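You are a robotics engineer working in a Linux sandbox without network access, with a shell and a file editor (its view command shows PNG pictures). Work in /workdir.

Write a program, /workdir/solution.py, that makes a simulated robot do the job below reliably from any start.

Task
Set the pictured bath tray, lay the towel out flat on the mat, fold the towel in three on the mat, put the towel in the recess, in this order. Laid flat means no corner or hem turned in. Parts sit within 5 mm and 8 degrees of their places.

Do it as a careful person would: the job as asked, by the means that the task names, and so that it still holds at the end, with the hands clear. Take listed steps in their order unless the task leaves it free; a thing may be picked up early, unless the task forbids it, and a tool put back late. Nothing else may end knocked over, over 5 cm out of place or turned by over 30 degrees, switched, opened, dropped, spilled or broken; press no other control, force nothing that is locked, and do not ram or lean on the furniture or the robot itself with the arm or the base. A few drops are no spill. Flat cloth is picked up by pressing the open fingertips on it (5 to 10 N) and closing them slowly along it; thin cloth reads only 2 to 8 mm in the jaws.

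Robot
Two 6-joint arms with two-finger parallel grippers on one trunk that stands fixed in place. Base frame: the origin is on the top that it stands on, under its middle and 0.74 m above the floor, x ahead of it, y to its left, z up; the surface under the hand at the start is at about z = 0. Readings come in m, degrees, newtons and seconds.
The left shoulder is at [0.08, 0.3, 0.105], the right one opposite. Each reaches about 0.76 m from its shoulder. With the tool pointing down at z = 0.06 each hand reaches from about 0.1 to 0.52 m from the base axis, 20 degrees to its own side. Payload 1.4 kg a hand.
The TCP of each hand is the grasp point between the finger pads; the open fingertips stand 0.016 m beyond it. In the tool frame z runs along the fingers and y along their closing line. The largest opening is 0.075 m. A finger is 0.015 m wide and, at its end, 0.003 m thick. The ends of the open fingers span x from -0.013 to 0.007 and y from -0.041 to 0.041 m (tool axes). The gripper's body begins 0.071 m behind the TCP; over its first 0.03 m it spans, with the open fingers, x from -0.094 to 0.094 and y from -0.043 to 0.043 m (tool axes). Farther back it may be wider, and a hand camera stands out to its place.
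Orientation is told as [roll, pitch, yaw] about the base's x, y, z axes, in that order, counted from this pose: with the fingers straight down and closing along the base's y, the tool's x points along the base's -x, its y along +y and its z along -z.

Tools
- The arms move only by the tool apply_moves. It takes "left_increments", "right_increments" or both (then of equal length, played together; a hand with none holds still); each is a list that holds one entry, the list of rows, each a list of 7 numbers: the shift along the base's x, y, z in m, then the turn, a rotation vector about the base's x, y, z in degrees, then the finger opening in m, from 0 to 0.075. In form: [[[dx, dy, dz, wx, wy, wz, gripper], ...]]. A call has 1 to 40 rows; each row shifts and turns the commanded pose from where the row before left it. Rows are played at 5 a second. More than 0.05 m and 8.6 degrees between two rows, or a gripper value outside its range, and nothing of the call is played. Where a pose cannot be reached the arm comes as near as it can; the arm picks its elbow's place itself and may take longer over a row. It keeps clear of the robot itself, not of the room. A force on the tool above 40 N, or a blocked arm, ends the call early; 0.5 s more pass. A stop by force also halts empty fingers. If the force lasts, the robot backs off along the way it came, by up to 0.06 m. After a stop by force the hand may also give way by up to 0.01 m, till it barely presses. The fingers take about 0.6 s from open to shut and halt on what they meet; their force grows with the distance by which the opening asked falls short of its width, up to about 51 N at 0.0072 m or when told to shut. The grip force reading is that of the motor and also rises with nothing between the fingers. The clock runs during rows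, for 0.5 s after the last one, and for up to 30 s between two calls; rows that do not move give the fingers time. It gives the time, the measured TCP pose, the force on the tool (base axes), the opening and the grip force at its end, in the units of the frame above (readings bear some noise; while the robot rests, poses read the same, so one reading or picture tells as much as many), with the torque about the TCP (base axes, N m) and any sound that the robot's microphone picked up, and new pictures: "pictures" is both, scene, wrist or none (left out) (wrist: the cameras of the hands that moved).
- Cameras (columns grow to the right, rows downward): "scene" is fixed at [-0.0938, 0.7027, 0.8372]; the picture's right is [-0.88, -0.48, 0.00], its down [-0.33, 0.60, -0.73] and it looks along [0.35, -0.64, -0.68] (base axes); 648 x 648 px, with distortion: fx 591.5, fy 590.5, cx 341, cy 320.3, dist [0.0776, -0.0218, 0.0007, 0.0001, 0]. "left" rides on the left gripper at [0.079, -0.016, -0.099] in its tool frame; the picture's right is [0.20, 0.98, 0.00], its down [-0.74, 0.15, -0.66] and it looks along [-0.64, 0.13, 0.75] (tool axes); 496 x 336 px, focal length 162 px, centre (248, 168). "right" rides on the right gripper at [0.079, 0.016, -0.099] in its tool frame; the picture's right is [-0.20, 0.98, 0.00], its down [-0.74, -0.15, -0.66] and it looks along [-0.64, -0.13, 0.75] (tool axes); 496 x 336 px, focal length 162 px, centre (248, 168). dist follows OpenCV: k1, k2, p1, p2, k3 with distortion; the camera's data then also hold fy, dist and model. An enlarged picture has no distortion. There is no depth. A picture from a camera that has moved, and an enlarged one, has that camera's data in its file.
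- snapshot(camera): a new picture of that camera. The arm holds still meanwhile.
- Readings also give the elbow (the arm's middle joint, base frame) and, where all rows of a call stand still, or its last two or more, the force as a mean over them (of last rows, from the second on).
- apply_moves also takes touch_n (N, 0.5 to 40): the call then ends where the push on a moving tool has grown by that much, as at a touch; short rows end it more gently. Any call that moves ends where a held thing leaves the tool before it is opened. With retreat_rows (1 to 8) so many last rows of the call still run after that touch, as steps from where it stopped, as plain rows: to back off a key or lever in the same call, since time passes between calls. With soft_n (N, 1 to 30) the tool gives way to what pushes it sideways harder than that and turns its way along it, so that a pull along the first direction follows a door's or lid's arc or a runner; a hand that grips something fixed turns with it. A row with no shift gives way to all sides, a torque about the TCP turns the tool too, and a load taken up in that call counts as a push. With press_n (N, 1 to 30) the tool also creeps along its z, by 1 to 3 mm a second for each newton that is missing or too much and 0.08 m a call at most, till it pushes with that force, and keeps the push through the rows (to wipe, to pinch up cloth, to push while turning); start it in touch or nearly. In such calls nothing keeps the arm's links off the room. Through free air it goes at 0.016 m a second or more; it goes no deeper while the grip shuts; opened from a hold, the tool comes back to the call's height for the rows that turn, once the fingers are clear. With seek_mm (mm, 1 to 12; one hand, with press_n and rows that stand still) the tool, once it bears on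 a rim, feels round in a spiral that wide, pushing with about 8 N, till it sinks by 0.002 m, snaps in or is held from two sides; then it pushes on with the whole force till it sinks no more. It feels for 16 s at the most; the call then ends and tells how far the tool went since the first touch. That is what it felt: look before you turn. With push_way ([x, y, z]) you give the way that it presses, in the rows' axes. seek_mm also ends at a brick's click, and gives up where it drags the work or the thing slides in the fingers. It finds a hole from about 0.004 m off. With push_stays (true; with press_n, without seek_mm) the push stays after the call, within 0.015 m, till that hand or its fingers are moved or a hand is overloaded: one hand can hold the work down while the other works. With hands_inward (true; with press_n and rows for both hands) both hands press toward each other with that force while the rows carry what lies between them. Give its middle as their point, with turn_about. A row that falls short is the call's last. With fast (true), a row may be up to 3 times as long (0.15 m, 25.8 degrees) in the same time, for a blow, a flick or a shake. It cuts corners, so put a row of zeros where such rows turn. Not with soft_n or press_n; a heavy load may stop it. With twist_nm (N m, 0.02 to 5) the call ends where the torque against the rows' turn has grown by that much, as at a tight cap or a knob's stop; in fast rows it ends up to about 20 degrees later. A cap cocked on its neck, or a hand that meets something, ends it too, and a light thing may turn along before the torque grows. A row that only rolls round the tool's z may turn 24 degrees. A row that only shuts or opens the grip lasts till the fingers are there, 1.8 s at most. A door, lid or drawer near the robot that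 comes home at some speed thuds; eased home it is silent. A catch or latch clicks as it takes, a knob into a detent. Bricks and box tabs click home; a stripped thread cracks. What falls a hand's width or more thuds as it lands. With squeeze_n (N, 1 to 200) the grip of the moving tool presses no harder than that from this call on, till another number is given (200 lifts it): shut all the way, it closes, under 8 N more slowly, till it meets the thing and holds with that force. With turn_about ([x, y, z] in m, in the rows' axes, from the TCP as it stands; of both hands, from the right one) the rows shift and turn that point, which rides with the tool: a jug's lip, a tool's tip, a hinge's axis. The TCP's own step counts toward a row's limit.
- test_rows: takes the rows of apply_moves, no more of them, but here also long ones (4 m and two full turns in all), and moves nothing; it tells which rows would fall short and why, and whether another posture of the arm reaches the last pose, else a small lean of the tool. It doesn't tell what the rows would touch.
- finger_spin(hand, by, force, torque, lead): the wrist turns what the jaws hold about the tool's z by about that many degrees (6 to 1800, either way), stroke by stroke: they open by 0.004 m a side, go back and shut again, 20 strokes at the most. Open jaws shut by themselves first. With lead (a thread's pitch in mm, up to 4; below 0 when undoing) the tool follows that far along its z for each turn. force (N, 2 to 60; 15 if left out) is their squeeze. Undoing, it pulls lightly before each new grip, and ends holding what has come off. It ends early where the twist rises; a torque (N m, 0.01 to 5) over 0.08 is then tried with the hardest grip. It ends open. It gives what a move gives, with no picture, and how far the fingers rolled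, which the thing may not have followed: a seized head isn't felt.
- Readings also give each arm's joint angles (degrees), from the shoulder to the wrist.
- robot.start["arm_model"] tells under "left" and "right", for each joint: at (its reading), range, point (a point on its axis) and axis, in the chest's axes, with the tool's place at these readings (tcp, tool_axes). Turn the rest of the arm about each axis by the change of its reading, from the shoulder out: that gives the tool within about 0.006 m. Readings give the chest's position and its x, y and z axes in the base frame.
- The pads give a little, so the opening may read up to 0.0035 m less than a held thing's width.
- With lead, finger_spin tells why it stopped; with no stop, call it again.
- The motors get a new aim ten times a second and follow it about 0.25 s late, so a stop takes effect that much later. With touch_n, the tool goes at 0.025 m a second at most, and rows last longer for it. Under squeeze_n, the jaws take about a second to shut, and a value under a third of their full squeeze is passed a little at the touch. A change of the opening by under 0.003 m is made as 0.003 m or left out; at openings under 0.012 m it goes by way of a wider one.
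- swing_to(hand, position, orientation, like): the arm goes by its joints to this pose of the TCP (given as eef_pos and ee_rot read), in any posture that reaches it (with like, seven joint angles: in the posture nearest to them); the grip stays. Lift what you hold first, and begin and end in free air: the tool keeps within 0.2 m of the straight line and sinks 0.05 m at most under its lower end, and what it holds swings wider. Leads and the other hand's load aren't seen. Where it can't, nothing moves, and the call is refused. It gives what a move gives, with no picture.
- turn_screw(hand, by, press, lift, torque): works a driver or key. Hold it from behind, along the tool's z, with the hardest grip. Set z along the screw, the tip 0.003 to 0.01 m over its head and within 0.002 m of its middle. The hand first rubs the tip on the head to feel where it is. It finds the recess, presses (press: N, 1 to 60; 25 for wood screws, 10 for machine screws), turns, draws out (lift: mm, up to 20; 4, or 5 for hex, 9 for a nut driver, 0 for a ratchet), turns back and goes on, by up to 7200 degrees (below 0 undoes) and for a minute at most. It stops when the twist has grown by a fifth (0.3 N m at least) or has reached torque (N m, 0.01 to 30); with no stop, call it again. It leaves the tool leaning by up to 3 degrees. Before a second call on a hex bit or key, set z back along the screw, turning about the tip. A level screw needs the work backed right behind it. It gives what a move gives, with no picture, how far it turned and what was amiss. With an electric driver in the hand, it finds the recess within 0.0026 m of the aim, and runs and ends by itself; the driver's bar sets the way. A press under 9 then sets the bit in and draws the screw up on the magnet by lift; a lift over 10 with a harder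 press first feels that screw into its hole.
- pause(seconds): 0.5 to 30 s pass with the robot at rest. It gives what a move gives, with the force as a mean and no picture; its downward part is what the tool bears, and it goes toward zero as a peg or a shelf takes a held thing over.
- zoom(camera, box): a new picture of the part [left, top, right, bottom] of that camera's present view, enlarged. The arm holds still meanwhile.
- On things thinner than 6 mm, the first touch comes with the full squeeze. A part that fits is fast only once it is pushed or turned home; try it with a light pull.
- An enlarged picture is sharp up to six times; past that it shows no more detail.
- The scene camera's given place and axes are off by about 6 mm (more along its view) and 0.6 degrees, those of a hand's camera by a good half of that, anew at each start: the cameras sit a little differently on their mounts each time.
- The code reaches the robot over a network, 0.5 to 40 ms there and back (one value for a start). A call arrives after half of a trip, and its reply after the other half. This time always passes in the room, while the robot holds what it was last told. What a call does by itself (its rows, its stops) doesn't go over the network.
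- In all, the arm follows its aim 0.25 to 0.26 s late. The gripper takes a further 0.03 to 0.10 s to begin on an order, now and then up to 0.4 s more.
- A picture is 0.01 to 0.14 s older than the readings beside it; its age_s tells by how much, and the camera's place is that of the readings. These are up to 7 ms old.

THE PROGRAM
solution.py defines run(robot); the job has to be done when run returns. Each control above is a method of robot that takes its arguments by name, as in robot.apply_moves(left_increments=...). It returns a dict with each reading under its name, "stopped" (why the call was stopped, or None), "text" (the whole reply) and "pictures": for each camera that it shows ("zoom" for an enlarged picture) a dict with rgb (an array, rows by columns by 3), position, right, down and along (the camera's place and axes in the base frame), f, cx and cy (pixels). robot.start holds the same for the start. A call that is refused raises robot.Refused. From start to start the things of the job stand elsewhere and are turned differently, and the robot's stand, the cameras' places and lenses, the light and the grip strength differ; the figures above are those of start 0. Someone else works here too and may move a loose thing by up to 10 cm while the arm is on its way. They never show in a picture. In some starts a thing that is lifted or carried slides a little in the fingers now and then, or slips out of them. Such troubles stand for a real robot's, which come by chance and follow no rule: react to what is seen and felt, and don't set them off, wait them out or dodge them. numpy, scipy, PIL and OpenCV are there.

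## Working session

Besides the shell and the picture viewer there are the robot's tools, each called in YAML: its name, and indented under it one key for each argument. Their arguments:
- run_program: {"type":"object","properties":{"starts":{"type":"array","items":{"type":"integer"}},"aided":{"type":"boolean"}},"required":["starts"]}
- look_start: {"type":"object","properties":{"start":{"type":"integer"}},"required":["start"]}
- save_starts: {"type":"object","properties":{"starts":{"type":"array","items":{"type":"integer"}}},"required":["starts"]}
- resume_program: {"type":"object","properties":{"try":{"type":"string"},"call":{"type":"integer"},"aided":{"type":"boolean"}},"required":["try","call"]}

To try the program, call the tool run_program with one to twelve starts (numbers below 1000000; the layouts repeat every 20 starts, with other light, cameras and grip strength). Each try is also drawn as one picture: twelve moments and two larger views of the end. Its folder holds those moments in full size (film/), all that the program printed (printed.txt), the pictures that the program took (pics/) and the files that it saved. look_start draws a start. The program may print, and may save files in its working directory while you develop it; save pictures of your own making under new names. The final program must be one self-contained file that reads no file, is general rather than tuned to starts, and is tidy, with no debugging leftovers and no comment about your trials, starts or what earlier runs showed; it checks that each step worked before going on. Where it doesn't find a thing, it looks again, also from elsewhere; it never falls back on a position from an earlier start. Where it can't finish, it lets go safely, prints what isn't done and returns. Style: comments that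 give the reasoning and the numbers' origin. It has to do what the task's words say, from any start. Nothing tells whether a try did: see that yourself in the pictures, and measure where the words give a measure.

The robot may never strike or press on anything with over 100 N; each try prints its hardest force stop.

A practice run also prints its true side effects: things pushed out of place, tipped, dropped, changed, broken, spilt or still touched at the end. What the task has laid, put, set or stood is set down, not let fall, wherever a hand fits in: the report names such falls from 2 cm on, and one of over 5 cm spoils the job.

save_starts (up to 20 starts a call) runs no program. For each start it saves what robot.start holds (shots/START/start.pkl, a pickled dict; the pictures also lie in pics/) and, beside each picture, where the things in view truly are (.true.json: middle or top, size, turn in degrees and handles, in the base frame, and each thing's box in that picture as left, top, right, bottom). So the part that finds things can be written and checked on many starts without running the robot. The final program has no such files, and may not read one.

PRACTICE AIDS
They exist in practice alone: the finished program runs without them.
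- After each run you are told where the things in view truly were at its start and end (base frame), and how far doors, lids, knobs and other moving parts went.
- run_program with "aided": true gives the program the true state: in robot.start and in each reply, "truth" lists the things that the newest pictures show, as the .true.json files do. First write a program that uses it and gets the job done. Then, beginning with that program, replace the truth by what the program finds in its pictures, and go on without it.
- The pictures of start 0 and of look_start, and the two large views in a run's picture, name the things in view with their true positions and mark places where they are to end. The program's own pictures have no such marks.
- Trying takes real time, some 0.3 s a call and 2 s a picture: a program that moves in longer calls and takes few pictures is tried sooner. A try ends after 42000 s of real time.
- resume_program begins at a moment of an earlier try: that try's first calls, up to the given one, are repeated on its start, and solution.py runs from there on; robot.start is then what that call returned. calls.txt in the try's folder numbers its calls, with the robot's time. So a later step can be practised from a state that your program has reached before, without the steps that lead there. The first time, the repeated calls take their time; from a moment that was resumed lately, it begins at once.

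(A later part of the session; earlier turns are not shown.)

View /workdir/v/s.png

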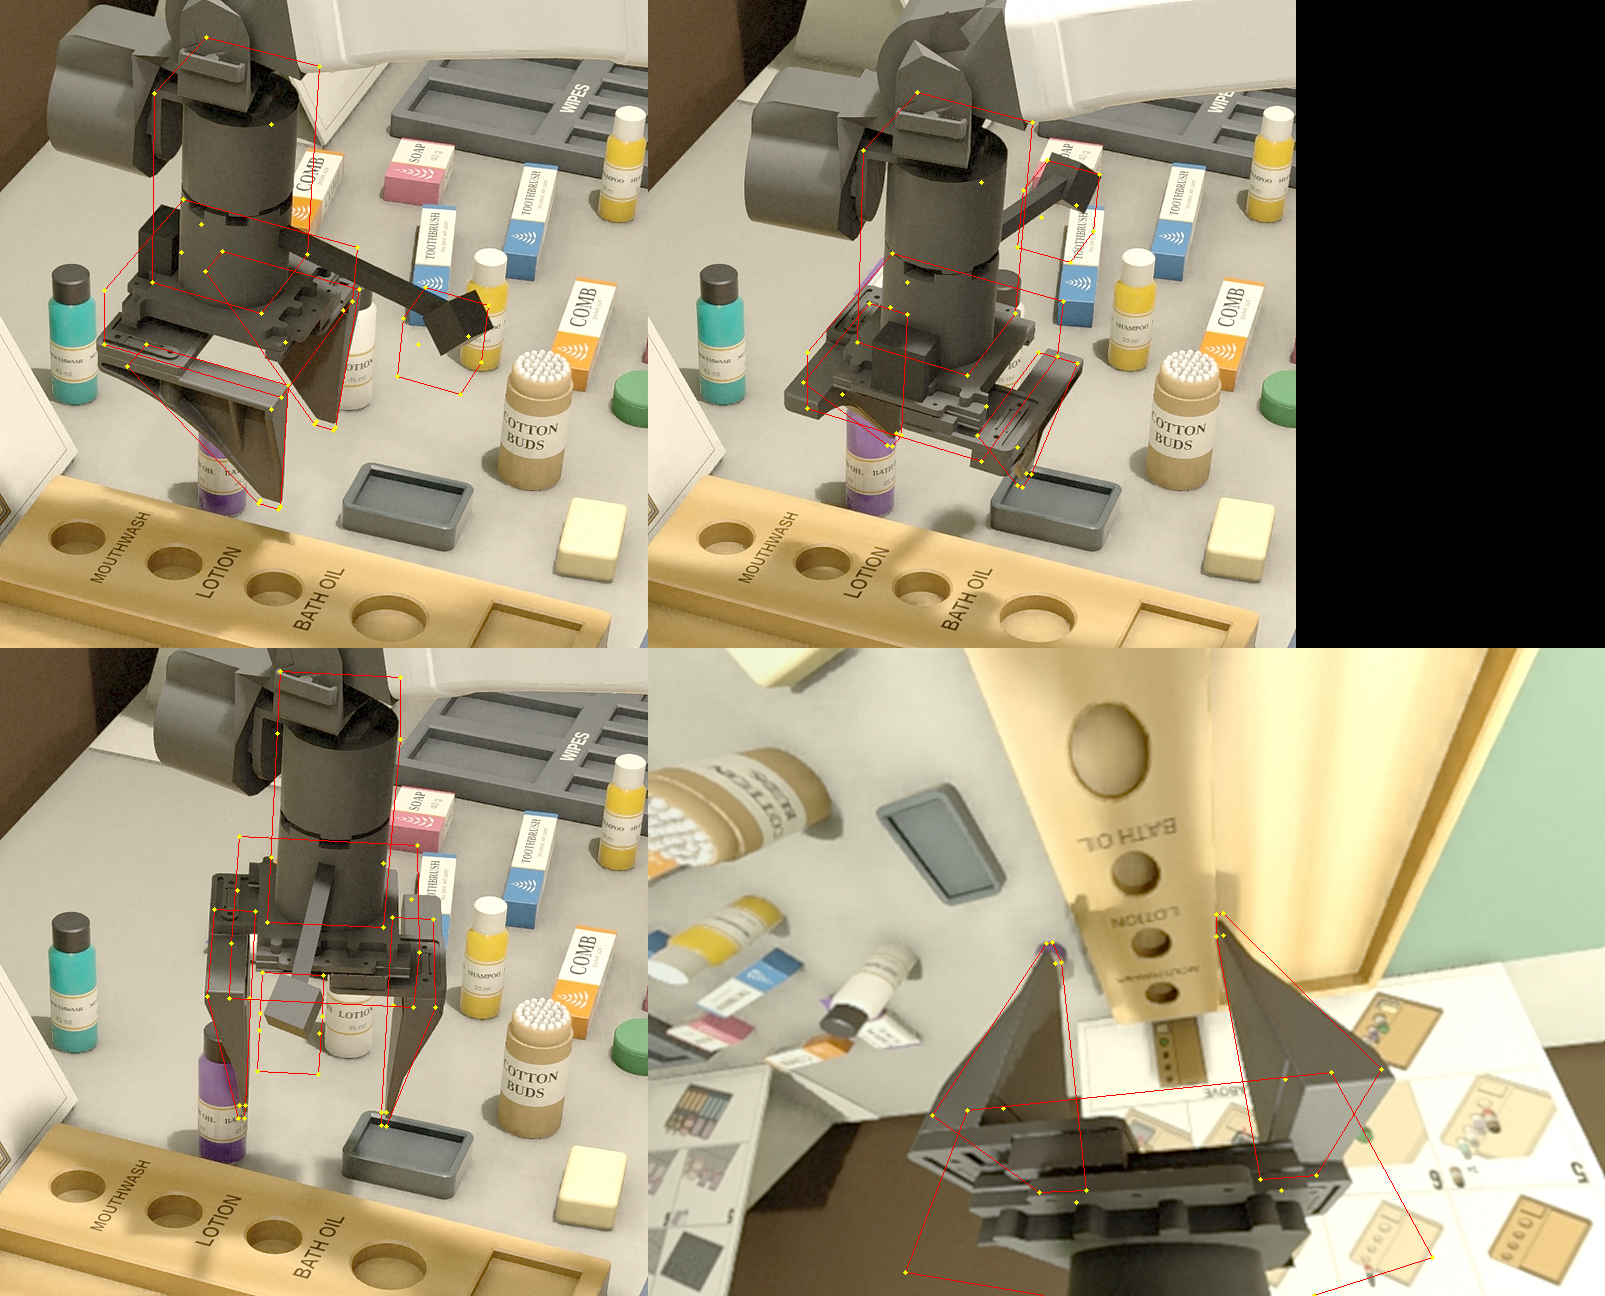

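```bash
cd /workdir; cat > src/a_geometry.py <<'E'
import copy
import itertools
import math

import cv2
import numpy as np
from scipy import ndimage
from scipy.spatial.transform import Rotation

# Lengths are in metres and angles in radians unless a name or comment says degrees.
# A pose is a 4x4 matrix in the base frame.
DEG = math.pi / 180
UP = np.array([0.0, 0.0, 1.0])
FULL_OPEN = 0.075
TIP = 0.016  # the fingertips stand this far beyond the TCP


class Trouble(Exception):
    """A step could not be done; the text says which."""


# ---------------------------------------------------------------- geometry

def rot(vector):
    return cv2.Rodrigues(np.asarray(vector, float))[0]


def rotvec(matrix):
    return Rotation.from_matrix(matrix).as_rotvec()


def pose(place, axes=None):
    result = np.eye(4)
    result[:3, 3] = place
    if axes is not None:
        result[:3, :3] = axes
    return result


def flat_pose(x, y, yaw, z=0.0):
    return pose([x, y, z], rot(yaw * UP))


def apply(frame, points):
    return np.asarray(points, float) @ frame[:3, :3].T + frame[:3, 3]


def inverse(frame):
    return pose(-frame[:3, :3].T @ frame[:3, 3], frame[:3, :3].T)


def nudged(frame, step):
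    """The pose shifted by step[:3] and turned about its own origin by step[3:] (base axes)."""
    return pose(frame[:3, 3] + step[:3], rot(step[3:]) @ frame[:3, :3])


def shifted(frame, shift):
    return pose(frame[:3, 3] + shift, frame[:3, :3])


def between(start, end, share):
    turn = rotvec(end[:3, :3] @ start[:3, :3].T)
    return nudged(start, share * np.r_[end[:3, 3] - start[:3, 3], turn])


def norm(vector):
    return float(np.linalg.norm(vector))


def unit(vector):
    return np.asarray(vector, float) / max(norm(vector), 1e-12)


def heading(vector):
    return math.atan2(vector[1], vector[0])


def level(angle):
    return np.array([math.cos(angle), math.sin(angle), 0.0])


def wrap(angle, period=2 * math.pi):
    return (angle + period / 2) % period - period / 2


def tool_axes(yaw, tilt=0.0, toward=None):
    """Fingers down, turned by yaw, then leant by tilt so that they point toward a heading."""
    toward = yaw if toward is None else toward
    return rot(tilt * level(toward - 90 * DEG)) @ rot(yaw * UP) @ np.diag([-1.0, 1.0, -1.0])


def box_corners(xs, ys, zs):
    return np.array(list(itertools.product(xs, ys, zs)), float)


def hand_solids(width):
    """Convex parts of the hand in the tool frame: two wedge fingers and the body.

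    Tip and body sizes are from the robot's description, the wedges from its pictures."""
    wedge = np.vstack([box_corners((-0.008, 0.007), (0, 0.003), (TIP,)),
                       box_corners((-0.085, 0.007), (0, 0.022), (-0.062, -0.075))])
    fingers = [(wedge + [0, width / 2, 0]) * [1, side, 1] for side in (-1, 1)]
    return fingers + [box_corners((-0.09, -0.003), (-0.043, 0.043), (-0.064, -0.1))]


# ---------------------------------------------------------------- the arm

class Arm:
    """One arm: base yaw, three pitches, wrist yaw and roll.

    Joint vectors are motor angles. `error` holds what the calibration has learnt of how the
    real arm differs from them, so `hand` and `solve` deal in true poses."""

    # With these motor angles the upper arm stands upright and the tool points along +x.
    STRAIGHT = np.radians([0, 0, 90, 0, 90, 0])
    AXES = np.array([[0, 0, 1], [0, 1, 0], [0, 1, 0], [0, 1, 0], [0, 0, 1], [1, 0, 0]], float)
    # One sigma of the unknowns: joint zeros (the description's 2 to 6 degrees), sag per N m
    # of four joints, the camera's seat (shift, turn) and the arm's foot (shift, lean).
    ERROR_SIGMA = np.r_[[2.5 * DEG] * 6, np.radians([0.3, 0.3, 1.0, 1.0]),
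                        [0.0035] * 3, [0.4 * DEG] * 3, [0.0015] * 3, [0.2 * DEG] * 2]

    def __init__(self, name, start):
        self.name = name
        model = start["arm_model"][name]
        self.used = [i for i, axis in enumerate(model["axis"]) if any(axis)]
        self.limits = np.radians(model["range"])[self.used]
        frame, points, axes = pose(start["chest position"]), [], []
        for i, angle in zip(self.used, self.STRAIGHT):
            axis, point = unit(model["axis"][i]), np.array(model["point"][i])
            points.append(apply(frame, point))
            axes.append(frame[:3, :3] @ axis)
            turn = rot(axis * (angle - model["at"][i] * DEG))
            frame = frame @ pose(point - turn @ point, turn)
        self.signs = np.sign(np.sum(np.array(axes) * self.AXES, axis=1))
        points[4] = points[5] = np.array([points[4][0], points[0][1], points[5][2]])  # where both axes cross
        self.foot = points[0]
        self.links = np.diff(points + [apply(frame, model["tcp"])], axis=0) * [1, 0, 1]
        self.error = np.zeros(len(self.ERROR_SIGMA))
        # Friction stops each joint about this far short of its command; refined while moving.
        self.lag = np.radians([0.33, 0.8, 0.9, 0.45, 0.4, 0.7])
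        self.read(start)
        self.command = self.q.copy()
        self.grip = min(self.width, FULL_OPEN)
        self.mount = inverse(self.chain(self.q)[0]) @ camera_pose(start["pictures"][name])

    def read(self, reply):
        axes = Rotation.from_euler("xyz", reply[self.name + "_ee_rot"], degrees=True).as_matrix()
        coarse = np.radians(reply[self.name + "_joint angles"])[self.used]
        # The pose is read ten times finer than the joints, so the angles are taken from it.
        fine = self.unchain(pose(reply[self.name + "_eef_pos"], axes @ tool_axes(0)))
        self.q = fine if fine is not None and np.abs(fine - coarse).max() < 0.4 * DEG else coarse
        self.width = reply[self.name + "_gripper_width"]
        self.force = np.array(reply[self.name + "_ft_force"])

    def chain(self, q):
        """Tool pose, joint points and joint axes of a perfect arm."""
        axes, place, points, hinges = np.eye(3), self.foot, [], []
        for axis, link, sign, angle in zip(self.AXES, self.links, self.signs, q - self.STRAIGHT):
            points.append(place)
            hinges.append(sign * axes @ axis)
            axes = axes @ rot(axis * sign * angle)
            place = place + axes @ link
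        tool = axes @ np.array([[0, 0, 1.0], [0, 1, 0], [-1, 0, 0]])
        return pose(place, tool), np.array(points), np.array(hinges)

    def unchain(self, tool):
        """The inverse of `chain` with the elbow up, or None."""
        wrist = apply(tool, [self.links[5][2], 0, -self.links[5][0]]) - self.foot
        swing = heading(wrist)
        along, across, up = rot(-swing * UP) @ tool[:3, 2]
        pitch, yaw = math.atan2(-up, along), math.asin(np.clip(across, -1, 1))
        r = math.hypot(*wrist[:2]) - self.links[0][0] - self.links[3][0] * math.cos(pitch)
        z = wrist[2] - self.links[0][2] + self.links[3][0] * math.sin(pitch)
        upper, fore = norm(self.links[1]), norm(self.links[2])
        cosine = (r * r + z * z - upper * upper - fore * fore) / (2 * upper * fore)
        if abs(cosine) > 1:
            return None
        bend = math.acos(cosine)
        shoulder = math.atan2(r, z) - math.atan2(fore * math.sin(bend), upper + fore * cosine)
        elbow = bend - math.atan2(self.links[2][0], self.links[2][2])
        closing = (rot(swing * UP) @ rot([0, pitch, 0]) @ rot(yaw * UP)).T @ tool[:3, 1]
        angles = [swing, shoulder, elbow, wrap(pitch - shoulder - elbow), yaw,
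                  math.atan2(closing[2], closing[1])]
        return self.STRAIGHT + self.signs * angles

    def load(self, q):
        """Rough gravity torque (N m) on the three pitches and the wrist yaw; sag grows with it."""
        _, shoulder, elbow, wrist, yaw, _ = (q - self.STRAIGHT) * self.signs
        pitch = shoulder + elbow + wrist
        hand = 1.5 * math.cos(pitch) * math.cos(yaw)
        fore = hand + 5.0 * math.cos(shoulder + elbow - 0.24)
        return np.array([fore + 8.3 * math.sin(shoulder), fore, hand,
                         -self.signs[4] * math.sin(pitch) * math.sin(yaw)])

    def slip(self, q):
        """True joint angles less the motors' angles."""
        return self.error[:6] + np.r_[0, self.error[6:10] * self.load(q), 0]

    def stand(self):
        """Shift and lean of the whole arm about its foot."""
        lean = rot(np.r_[self.error[19:21], 0])
        return pose(self.foot + self.error[16:19] - lean @ self.foot, lean)

    def hand(self, q=None):
        q = self.q if q is None else q
        return self.stand() @ self.chain(q + self.slip(q))[0]

    def camera(self, q=None):
        return self.hand(q) @ nudged(self.mount, self.error[10:16])

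    def camera_slopes(self, q):
        """How the camera shifts and turns with each entry of `error`."""
        tool, points, hinges = self.chain(q + self.slip(q))
        eye = apply(tool, self.mount[:3, 3])
        joints = np.vstack([np.cross(hinges, eye - points).T, hinges.T])
        lean = np.vstack([np.cross(np.eye(3)[:2], eye - self.foot).T, np.eye(3)[:, :2]])
        return np.hstack([joints, joints[:, 1:5] * self.load(q), np.kron(np.eye(2), tool[:3, :3]),
                          np.eye(6)[:, :3], lean])

    def solve(self, tool, margin=2.5 * DEG):
        """Motor angles that put the real hand at this pose, or None."""
        true = self.unchain(inverse(self.stand()) @ tool)
        if true is None:
            return None
        q = true - self.slip(true - self.slip(true))
        # A nearly straight elbow (14 degrees) makes the joints race, so it counts as a limit.
        inside = (q > self.limits[:, 0] + margin).all() and (q < self.limits[:, 1] - margin).all()
        return q if inside and q[2] > 28 * DEG else None

    def bearing(self, place):
        return heading(np.asarray(place[:2]) - self.foot[:2])


def camera_pose(picture):
    u, _, v = np.linalg.svd(np.array([picture["right"], picture["down"], picture["along"]]).T)
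    return pose(picture["position"], u @ v)


E
cat > src/b_vision.py <<'E'
# ---------------------------------------------------------------- pictures

class View:
    """A picture with the pose of its camera and a mask of what the own hand hides."""

    def __init__(self, picture, frame, white=None):
        self.frame = frame
        self.rgb = np.asarray(picture["rgb"])
        self.size = np.array(self.rgb.shape[1::-1])
        self.focal = np.array([picture["f"], picture.get("fy", picture["f"])])
        self.centre = np.array([picture["cx"], picture["cy"]])
        self.dist = picture.get("dist")
        self.smooth = cv2.GaussianBlur(self.rgb.astype(np.float32), (0, 0), 0.7)
        self.white = self.find_white() if white is None else white
        self.hidden = np.zeros(self.rgb.shape[:2], np.float32)

    def find_white(self):
        """The table's colour: the commonest bright, unclipped, nearly grey one."""
        pixels = self.smooth[::3, ::3].reshape(-1, 3)
        red, blue, _ = tint(pixels, np.ones(3)).T
        grey = (abs(red - 0.03) < 0.13) & (abs(blue + 0.15) < 0.22)
        grey &= (pixels.max(axis=1) < 245) & (pixels[:, 1] > 90)
        return np.median(pixels[grey], axis=0) if grey.sum() > 50 else np.array([180.0, 175, 150])

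    def at(self, frame):
        other = copy.copy(self)
        other.frame = frame
        return other

    @property
    def eye(self):
        return self.frame[:3, 3]

    def depth(self, points):
        return (np.asarray(points) - self.eye) @ self.frame[:3, 2]

    def project(self, points):
        local = (np.asarray(points) - self.eye) @ self.frame[:3, :3]
        flat = local[..., :2] / np.maximum(local[..., 2:], 1e-3)
        if self.dist is not None:  # the tangential terms are below a tenth of a pixel
            square = np.minimum(np.sum(flat * flat, axis=-1, keepdims=True), 1.5)
            flat = flat * (1 + square * (self.dist[0] + square * (self.dist[1] + square * self.dist[4])))
        return flat * self.focal + self.centre

    def on_plane(self, pixels, z):
        """Where the pixels' rays meet a level plane (for cameras without distortion)."""
        flat = (np.asarray(pixels, float) - self.centre) / self.focal
        rays = np.concatenate([flat, np.ones_like(flat[..., :1])], axis=-1) @ self.frame[:3, :3].T
        return self.eye + rays * (z - self.eye[2]) / np.minimum(rays[..., 2:], -1e-3)

    def sample(self, pixels, image=None):
        image = self.smooth if image is None else image
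        grid = np.clip(pixels - 0.5, -9, 9999).astype(np.float32).reshape(-1, pixels.shape[-2], 2)
        values = cv2.remap(image, grid, None, cv2.INTER_LINEAR, borderMode=cv2.BORDER_REPLICATE)
        return values.reshape(pixels.shape[:-1] + image.shape[2:])

    def shows(self, pixels):
        inside = ((pixels > 1) & (pixels < self.size - 1)).all(axis=-1)
        return inside & (self.sample(pixels, self.hidden) < 0.1)

    def hide(self, points, rim=0.002):
        """Mask a convex solid, with a rim for the error of its place."""
        if self.depth(points).min() > 0.005:
            hull = cv2.convexHull(np.clip(self.project(points) - 0.5, -9999, 9999).round().astype(np.int32))
            cv2.fillConvexPoly(self.hidden, hull, 1.0)
            thickness = 2 * rim * self.focal[0] / self.depth(points).mean()
            cv2.polylines(self.hidden, [hull], True, 1.0, max(1, round(thickness)))

    def tint(self, pixels):
        return tint(self.sample(pixels), self.white)


def tint(rgb, white):
    """Log red/green, log blue/green and log brightness against the table's colour.

    The first two hardly change in shadow or with the camera's colour cast."""
    logs = np.log((rgb + 6.0) / (white + 6.0))
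    return np.stack([logs[..., 0] - logs[..., 1], logs[..., 2] - logs[..., 1], logs[..., 1]], axis=-1)


def above(value, limit, softness):
    return np.clip((value - limit) / (2 * softness) + 0.5, 0, 1)


def like_wood(t):
    return above(t[..., 0] - t[..., 1], 0.35, 0.12) * above(t[..., 0], 0.0, 0.05)


def like_mat(t):
    return above(-t[..., 0], 0.17, 0.06) * above(-t[..., 1], -0.16, 0.05)


def like_towel(t):
    return above(t[..., 1], 0.17, 0.06) * above(t[..., 1] - t[..., 0], 0.26, 0.08)


def table_grid(x_range, y_range, step):
    """Points on the table; the first index runs along x, the second along y."""
    x, y = np.meshgrid(np.arange(*x_range, step), np.arange(*y_range, step), indexing="ij")
    return np.stack([x, y, np.zeros_like(x)], axis=-1)


# ---------------------------------------------------------------- fitting models to edges

# What an edge of a model looks like, going outward across it.
ANY_EDGE, WOOD_ENDS, WOOD_DARKENS, MAT_ENDS, HOLLOW_ENDS = range(5)


def find_edges(view, pixels, normals, kinds, reach):
    """For each sample, the offset along its normal to the best edge within its reach (or NaN)."""
    span = math.ceil(reach.max()) + 2
    steps = np.arange(-span, span + 0.1, 0.5)
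    line = pixels[:, None] + steps[None, :, None] * normals[:, None]
    along = normals[:, None, ::-1] * [1, -1]
    colours = sum(view.sample(line + k * along) for k in (-1, 0, 1)) / 3
    steps, kinds = steps[4:-4], kinds[:, None]
    change = colours[:, 5:-3] - colours[:, 3:-5]
    inner, outer = tint(colours[:, :-8], view.white), tint(colours[:, 8:], view.white)
    brighter = change.sum(axis=2) / math.sqrt(3)
    slope = np.select([kinds == WOOD_DARKENS, kinds == HOLLOW_ENDS], [-brighter, brighter],
                      np.linalg.norm(change, axis=2))
    warm_in, warm_out = inner[..., 0] - inner[..., 1], outer[..., 0] - outer[..., 1]
    fitting = np.select(
        [kinds == WOOD_ENDS, kinds == WOOD_DARKENS, kinds == MAT_ENDS, kinds == HOLLOW_ENDS],
        [(warm_in > 0.2) & (warm_in > warm_out + 0.13), warm_in > 0.2,
         (inner[..., 0] < -0.12) & (outer[..., 0] > inner[..., 0] + 0.06),
         (warm_in > 0.15) & (warm_out > 0.15)], True)
    fitting &= (slope >= np.roll(slope, 1, axis=1)) & (slope >= np.roll(slope, -1, axis=1))
    fitting &= view.shows(line[:, 4:-4]) & (abs(steps) < reach[:, None])
    # Grain grows with the root of the brightness; beyond 3 times the grain, nearness counts more.
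    strength = slope / np.sqrt(colours[:, 4:-4].mean(axis=2) + 10)
    score = np.minimum(strength, 2.4 + 0.2 * strength) * np.exp(-0.7 * (steps / reach[:, None]) ** 2) * fitting
    rows, best = np.arange(len(pixels)), np.clip(score.argmax(axis=1), 1, len(steps) - 2)
    before, peak, after = slope[rows, best - 1], slope[rows, best], slope[rows, best + 1]
    offsets = steps[best] + 0.25 * (before - after) / np.minimum(before - 2 * peak + after, -1e-6)
    return np.where(score[rows, best] > 0.5, offsets, np.nan)


def slopes_of(function, x):
    value = function(x)
    return value, np.stack([(function(x + 1e-6 * e) - value) / 1e-6 for e in np.eye(len(x))], axis=-1)


def fit_edges(model, prior, start=None, doubt=1.0):
    """Fit unknowns x (mean zero, covariance `prior`) so that a model's edges lie on the pictures'.

    model(x) yields (view, pixels_of, normals, kinds, pixels per metre) for each picture.
    The search narrows round by round from `doubt` times the prior's spread. Returns x, its
    covariance and the number of samples in view and of those that found their edge."""
    x = np.zeros(len(prior)) if start is None else start.copy()
    pull, covariance, count, found = np.linalg.inv(prior), prior, 0, 0
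    for share in (1.0, 0.6, 0.3, 0.1, 0.0):
        parts, count = [], 0
        for view, pixels_of, normals, kinds, scale in model(x):
            pixels, slopes = slopes_of(pixels_of, x)
            keep = view.shows(pixels) if len(pixels) else np.zeros(0, bool)
            if not keep.any():
                continue
            slopes = np.einsum("ni,nij->nj", normals, slopes)[keep]
            # Edges are good to a quarter of a pixel and the models to a quarter of a millimetre.
            noise = np.hypot(0.25, 0.00025 * scale[keep])
            spread = doubt * share * np.sqrt(np.einsum("ni,ij,nj->n", slopes, prior, slopes))
            reach = np.minimum(2.5 * spread + 1 + 3.5 * noise, 30)
            offsets = find_edges(view, pixels[keep], normals[keep], kinds[keep], reach)
            good = np.isfinite(offsets)
            parts.append(np.column_stack([offsets, noise, reach, slopes])[good])
            count += keep.sum()
        data = np.vstack(parts) if parts else np.zeros((0, 3 + len(x)))
        offsets, noise, reach, slopes = data[:, 0], data[:, 1], data[:, 2], data[:, 3:]
        step = np.zeros(len(x))
        for tolerance in (1.0, 0.5, 0.3, 0.2, 0.15, 0.15):
            misses = offsets - slopes @ step
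            # Neighbouring samples err together, so each counts as a ninth of a measurement.
            weights = 1 / (1 + (misses / np.maximum(noise, tolerance * reach)) ** 2) / (3 * noise) ** 2
            covariance = np.linalg.inv(pull + slopes.T @ (weights[:, None] * slopes))
            step = covariance @ (slopes.T @ (weights * offsets) - pull @ x)
        x = x + step
        found = int(np.sum(abs(offsets - slopes @ step) < 2.5 * noise))
    return x, covariance, int(count), found


def outward(view, points, tangents):
    """Outward picture normals of an outline that runs anticlockwise seen from above."""
    along = view.project(points + 1e-4 * tangents) - view.project(points)
    along /= np.linalg.norm(along, axis=1, keepdims=True) + 1e-12
    return along[:, ::-1] * [-1, 1]


# ---------------------------------------------------------------- tray and mat

# The tray in its own frame: x along its length toward the mouthwash hole, y toward the recess.
# Outer sizes are the product's; the hollows were measured in enlarged pictures.
TRAY_HALF = np.array([0.175, 0.125])
TRAY_TOP = 0.024
ROW_Y = -0.072
HOLE_X = {"mouthwash": 0.1365, "lotion": 0.0743, "bath oil": 0.012, "tub": -0.0582}
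POCKET_X, POCKET_HALF = -0.135, np.array([0.027, 0.0382])
RECESS_Y, RECESS_HALF, RECESS_FLOOR = 0.049, np.array([0.1667, 0.0677]), 0.006
MAT_HALF = 0.185


def rectangle(centre, half, z, step, trim):
    """Points and tangents along a rectangle, anticlockwise, leaving out its rounded corners."""
    corners = np.asarray(centre) + np.asarray(half) * [[-1, -1], [1, -1], [1, 1], [-1, 1]]
    rows = []
    for a, b in zip(corners, np.roll(corners, -1, axis=0)):
        way = unit(b - a)
        rows += [[*(a + s * way), z, *way, 0] for s in np.arange(trim, norm(b - a) - trim, step)]
    return np.array(rows)


def circle(centre, radius, z, count):
    turn = np.linspace(0, 2 * math.pi, count, endpoint=False)
    cos, sin = np.cos(turn), np.sin(turn)
    return np.column_stack([centre[0] + radius * cos, centre[1] + radius * sin, z + 0 * cos, -sin, cos, 0 * cos])


# The hollows have a 2 mm chamfer; its lower edge is the one that shows.
TRAY_RIM = rectangle((0, 0), TRAY_HALF, TRAY_TOP - 0.0004, 0.006, 0.008)
TRAY_HOLLOWS = np.vstack(
    [rectangle((0, RECESS_Y), RECESS_HALF, TRAY_TOP - 0.002, 0.006, 0.008),
     rectangle((POCKET_X, ROW_Y), POCKET_HALF, TRAY_TOP - 0.002, 0.004, 0.004)]
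    + [circle((x, ROW_Y), 0.0216 if name == "tub" else 0.0163, TRAY_TOP - 0.002, 20)
       for name, x in HOLE_X.items()])
MAT_RIM = rectangle((0, 0), (MAT_HALF, MAT_HALF), 0.0, 0.006, 0.016)


def inside_rectangle(points, place, half):
    """Distance inside (positive) a rectangle at place = (x, y, yaw)."""
    local = apply(inverse(flat_pose(*place)), points)
    return np.min(half - abs(local[..., :2]), axis=-1)


def card_clearance(points, tray):
    """Rough distance to the instruction card, which leans back behind the tray's far end."""
    x, y, z = np.moveaxis(apply(inverse(tray), points), -1, 0)
    gaps = np.stack([0.93 * (0.18 + 0.39 * z - x), abs(y - 0.035) - 0.195, z - 0.275])
    return np.linalg.norm(np.maximum(gaps, 0), axis=0) + np.minimum(gaps.max(axis=0), 0)


class Survey:
    """A Kalman filter over both arms' errors and the places of tray and mat.

    Every hand picture that shows some of their edges improves it, and gets its own exact pose."""

    # What the arm model leaves unexplained in one picture, and how far the tray may creep.
    PICTURE_NOISE = np.r_[[0.0009] * 3, [0.17 * DEG] * 3, 0.0002, 0.0002, 0.03 * DEG, [1e-5] * 3]

    def __init__(self, arms, tray, mat):
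        self.arms = arms
        self.places = np.r_[tray, mat]
        # The scene camera's 6 mm and 0.6 degrees make about 2 cm on the table.
        sigma = np.r_[Arm.ERROR_SIGMA, Arm.ERROR_SIGMA, [0.02, 0.02, 3 * DEG] * 2]
        self.covariance = np.diag(sigma ** 2)

    @property
    def tray(self):
        return flat_pose(*self.places[:3])

    @property
    def mat(self):
        return flat_pose(*self.places[3:])

    def doubt_tray(self):
        """Forget how exactly the tray's place was known."""
        self.covariance[-6:-3, -6:-3] += np.diag([0.03, 0.03, 8 * DEG]) ** 2

    def locate(self, view, arm, q):
        """The view with its camera's pose fitted to tray and mat, and whether the fit is sound."""
        count = len(Arm.ERROR_SIGMA)
        slopes = np.zeros((12, len(self.covariance)))
        first = self.arms.index(arm) * count
        slopes[:6, first:first + count] = arm.camera_slopes(q)
        slopes[6:, -6:] = np.eye(6)
        prior = slopes @ self.covariance @ slopes.T + np.diag(self.PICTURE_NOISE ** 2)
        vague = np.sqrt(np.diag(prior)[[0, 1, 2, 6, 7, 9, 10]].max()) > 0.03 or self.spread(view, prior) > 5
        start = self.fit_areas(view, prior) if vague else None
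        doubt = min(1.0, 3 / max(self.spread(view, prior), 1e-6)) if vague else 1.0
        x, covariance, seen, found = fit_edges(lambda x: [self.edges(view, x)], prior, start, doubt)
        pull = np.linalg.inv(prior)
        # 45 is far out for a chi-square of 12 degrees of freedom.
        if found < 25 or found < 0.35 * seen or x @ pull @ x > 45:
            return view, False
        gain = self.covariance @ slopes.T @ pull
        change = gain @ x
        self.covariance = self.covariance - gain @ (prior - covariance) @ gain.T
        for k, each in enumerate(self.arms):
            each.error = each.error + change[k * count:(k + 1) * count]
        # Hand back the pose as measured against the tray's filtered place.
        fitted = flat_pose(*(self.places[:3] + x[6:9]))
        self.places = self.places + change[-6:]
        return view.at(self.tray @ inverse(fitted) @ nudged(view.frame, x[:6])), True

    def spread(self, view, prior):
        """How far off the expected edges may be, in pixels of a whole picture."""
        _, pixels_of, normals, _, _ = self.edges(view, np.zeros(12))
        pixels, slopes = slopes_of(pixels_of, np.zeros(12))
        keep = view.shows(pixels) if len(pixels) else []
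        slopes = np.einsum("ni,nij->nj", normals, slopes)[keep]
        if not len(slopes):
            return 0.0
        spreads = np.sqrt(np.einsum("ni,ij,nj->n", slopes, prior, slopes))
        return float(np.percentile(spreads, 80)) * min(1.0, 170 / view.focal[0])

    def edges(self, view, x):
        seen = view.at(nudged(view.frame, x[:6]))
        tray, mat = flat_pose(*(self.places[:3] + x[6:9])), flat_pose(*(self.places[3:] + x[9:]))
        samples = np.vstack([TRAY_RIM, TRAY_HOLLOWS, MAT_RIM])
        on_mat = (np.arange(len(samples)) >= len(samples) - len(MAT_RIM))[:, None]
        points = np.where(on_mat, apply(mat, samples[:, :3]), apply(tray, samples[:, :3]))
        tangents = np.where(on_mat, samples[:, 3:] @ mat[:3, :3].T, samples[:, 3:] @ tray[:3, :3].T)
        sight = seen.eye - points
        facing = np.sum(np.cross(tangents, UP) * sight, axis=1) > 0
        kinds = np.where(on_mat[:, 0], MAT_ENDS, HOLLOW_ENDS)
        kinds[:len(TRAY_RIM)] = np.where(facing[:len(TRAY_RIM)], WOOD_DARKENS, WOOD_ENDS)
        # The tray hides the mat's rim behind it, and the card stands on a part of it.
        grazing = points + sight * (TRAY_TOP + 0.003) / np.maximum(sight[:, 2:], 1e-3)
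        covered = inside_rectangle(grazing, self.places[:3] + x[6:9], TRAY_HALF) > -0.002
        covered |= card_clearance(points, tray) < 0.004
        keep = (seen.depth(points) > 0.02) & ~(on_mat[:, 0] & covered)
        local, on_mat = samples[keep, :3], on_mat[keep]

        def pixels_of(x):
            placed = np.where(on_mat, apply(flat_pose(*(self.places[3:] + x[9:])), local),
                              apply(flat_pose(*(self.places[:3] + x[6:9])), local))
            return view.at(nudged(view.frame, x[:6])).project(placed)

        normals = outward(seen, points[keep], tangents[keep])
        return view, pixels_of, normals, kinds[keep], view.focal[0] / seen.depth(points[keep])

    def fit_areas(self, view, prior):
        """A first fit, from afar: lay the tray on the wooden pixels and the mat on the green ones."""
        pixels = np.stack(np.meshgrid(*[np.arange(3.0, n, 6) for n in view.size]), axis=-1).reshape(-1, 2)
        colours = view.tint(pixels)
        ground = view.on_plane(pixels, 0.0)
        keep = view.shows(pixels) & (colours[:, 2] > -1.1) & (like_towel(colours) < 0.5)
        keep &= np.linalg.norm(ground - view.eye, axis=1) < 0.8
        pixels, colours = pixels[keep], colours[keep]
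        labels = np.r_[like_wood(colours), like_mat(colours)]
        x, pull = np.zeros(12), np.linalg.inv(prior)

        def depths(x):
            seen = view.at(nudged(view.frame, x[:6]))
            tray = [inside_rectangle(seen.on_plane(pixels, z), self.places[:3] + x[6:9], TRAY_HALF)
                    for z in (0.0, TRAY_TOP)]
            mat = inside_rectangle(seen.on_plane(pixels, 0.0), self.places[3:] + x[9:], MAT_HALF)
            return np.r_[np.maximum(*tray), np.where(tray[1] > 0, np.minimum(mat, -tray[1]), mat)]

        for blur in (0.015, 0.015, 0.012, 0.01, 0.008, 0.006, 0.005, 0.004, 0.003, 0.003):
            depth, slopes = slopes_of(depths, x)
            share = 0.5 + 0.5 * np.tanh(depth / blur / 2)
            slopes = slopes * (share * (1 - share) / blur)[:, None]
            x = x + np.linalg.solve(pull + slopes.T @ slopes, slopes.T @ (labels - share) - pull @ x)
        return x


def find_rectangle(view, likeness, half, z):
    """(x, y, yaw) of the rectangle of this colour on the table, or None; hidden parts do no harm."""
    step = 0.005
    grid = table_grid((-0.15, 0.95), (-0.85, 0.85), step)
    pixels = view.project(grid + z * UP)
    mask = (likeness(view.tint(pixels)) * view.shows(pixels)).astype(np.float32)
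    reach = step * math.ceil((norm(half) + 0.04) / step)
    patch = table_grid((-reach, reach + step / 2), (-reach, reach + step / 2), step)
    best = (0.4 * 4 * half[0] * half[1] / step ** 2, None)  # at least 40 % of it must show
    for yaw in np.radians(np.arange(-90, 90, 3) if half[0] != half[1] else np.arange(-45, 45, 3)):
        depth = inside_rectangle(patch, (0, 0, yaw), half)
        kernel = np.where(depth > 0, 1.0, -1.0 * (depth > -0.03)).astype(np.float32)
        score = cv2.filter2D(mask, -1, kernel, borderType=cv2.BORDER_CONSTANT)
        cell = np.unravel_index(score.argmax(), score.shape)
        if score[cell] > best[0]:
            best = (score[cell], np.r_[grid[cell][:2], yaw])
    return best[1]


E
cat > dev/lib.py <<'E'
import sys,glob,json,pickle,os,time
import numpy as np,cv2
for _f in sorted(glob.glob('/workdir/src/*.py')): exec(compile(open(_f).read(),_f,'exec'))
np.set_printoptions(precision=3,suppress=True,linewidth=170)
def start(i): return pickle.load(open(f'/workdir/shots/{i}/start.pkl','rb'))
def truth0(i):
    T={}
    for c in ['scene','left','right']:
        for t in json.load(open(f'/workdir/shots/{i}/pics/000_{c}.true.json'))['things']: T[t['name']]=t
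    return T
def loadpic(path):
    c=json.load(open(path+'.json'));c['rgb']=cv2.imread(path+'.png')[...,::-1].copy();return c
def dots(view,pts,k=2,col=(255,0,0),im=None):
    if im is None: im=cv2.resize(view.rgb[...,::-1],None,fx=k,fy=k,interpolation=cv2.INTER_CUBIC)
    for u,v in np.clip(pts,-99,9999)*k: cv2.circle(im,(int(u),int(v)),1,col,-1)
    return im
def tile(ims,cols,out='/workdir/v/s.png'):
    h=max(i.shape[0] for i in ims);w=max(i.shape[1] for i in ims);rows=-(-len(ims)//cols);c=np.zeros((rows*h,cols*w,3),np.uint8)
    for k,i in enumerate(ims): c[k//cols*h:k//cols*h+i.shape[0],k%cols*w:k%cols*w+i.shape[1]]=i
    cv2.imwrite(out,c)
def label(im,t):
    im=np.ascontiguousarray(im);cv2.putText(im,t,(3,13),0,.45,(0,0,0),3);cv2.putText(im,t,(3,13),0,.45,(0,255,255),1);return im
E
cat > dev/t1.py <<'E'
from lib import *
for i in range(20):
    s=start(i);arms=[Arm(h,s) for h in('left','right')]
    for a in arms: assert np.abs(a.chain(a.q)[0][:3,3]-s[a.name+'_eef_pos']).max()<2e-4
    sc=s['pictures']['scene'];v=View(sc,camera_pose(sc));t0=time.process_time()
    tray=find_rectangle(v,like_wood,TRAY_HALF,TRAY_TOP);mat=find_rectangle(v,like_mat,np.array([MAT_HALF]*2),0)
    T=truth0(i);rec=np.array(T['recess']['top'][:2])
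    S=Survey(arms,tray,mat);out=''
    for a in arms:
        v=View(s['pictures'][a.name],a.camera())
        for P in hand_solids(a.width): v.hide(apply(a.hand(),P))
        w,ok=S.locate(v,a,a.q);out+=f' {ok} {np.degrees(rotvec(w.frame[:3,:3]@v.frame[:3,:3].T)).round(1)} w{v.white.round()}'
    print(i,((tray[:2]-rec+[0,.049])*1000).round(),round(tray[2]/DEG),((mat[:2]-rec-[.005,.271])*1000).round(),round(mat[2]/DEG),out,round(time.process_time()-t0,2),arms[1].mount[:3,3]*1000,s['pictures']['right']['f'])
E
cd dev; python3 t1.py
```

```text
0 [-15.   5.] 0 [-10.   0.] 0  True [ 2.1  0.8 -0.4] w[226. 222. 193.] True [1.7 1.  4.2] w[189. 177. 149.] 0.62 [  78.366   16.981 -100.193] 161.9
1 [-20. -25.] 0 [ -5. -25.] 0  True [-2.3  1.7 -0.8] w[183. 169. 142.] True [ 0.2 -0.5 -2.3] w[159. 147. 122.] 0.63 [  78.571   16.791 -100.057] 161.9
2 [-10.  30.] 0 [ 0. 15.] 0  True [0.6 1.1 1.1] w[192. 191. 173.] True [ 1.5 -0.7  0.3] w[165. 163. 139.] 0.67 [ 78.893  16.911 -99.967] 161.9
3 [-20.  25.] 0 [-5.  5.] 0  True [-0.1  0.7  1.2] w[177. 167. 143.] True [ 2.5  1.1 -1.9] w[181. 175. 146.] 0.65 [  79.42    16.177 -100.266] 161.9
4 [-10.  20.] 0 [-5. 10.] 0  True [ 0.4 -0.3  1.4] w[204. 185. 153.] True [ 0.  -1.7 -0.3] w[171. 164. 139.] 0.63 [  78.517   16.071 -100.28 ] 161.9
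5 [-5. 20.] 0 [-5. 15.] 0  True [ 0.2 -0.2  0.7] w[224. 217. 186.] True [ 2.7 -0.   2.7] w[167. 160. 129.] 0.62 [ 79.585  16.287 -99.93 ] 161.9
6 [485. 685.] -84 [10. 10.] 0  True [-1.2 -0.9  0.2] w[207. 198. 177.] False [0. 0. 0.] w[170. 170. 149.] 0.66 [ 79.367  16.338 -99.663] 161.9Traceback (most recent call last):
  File "/workdir/dev/t1.py", line 12, in <module>
    w,ok=S.locate(v,a,a.q);out+=f' {ok} {np.degrees(rotvec(w.frame[:3,:3]@v.frame[:3,:3].T)).round(1)} w{v.white.round()}'
         ~~~~~~~~^^^^^^^^^
  File "/workdir/src/b_vision.py", line 276, in locate
    vague = np.sqrt(np.diag(prior)[[0, 1, 2, 6, 7, 9, 10]].max()) > 0.03 or self.spread(view, prior) > 5
                                                                            ~~~~~~~~~~~^^^^^^^^^^^^^
  File "/workdir/src/b_vision.py", line 296, in spread
    _, pixels_of, normals, _, _ = self.edges(view, np.zeros(12))
                                  ~~~~~~~~~~^^^^^^^^^^^^^^^^^^^^
  File "/workdir/src/b_vision.py", line 307, in edges
    tray, mat = flat_pose(*(self.places[:3] + x[6:9])), flat_pose(*(self.places[3:] + x[9:]))
                                                                    ~~~~~~~~~~~~~~~~^~~~~~~
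TypeError: unsupported operand type(s) for +: 'NoneType' and 'float'
```

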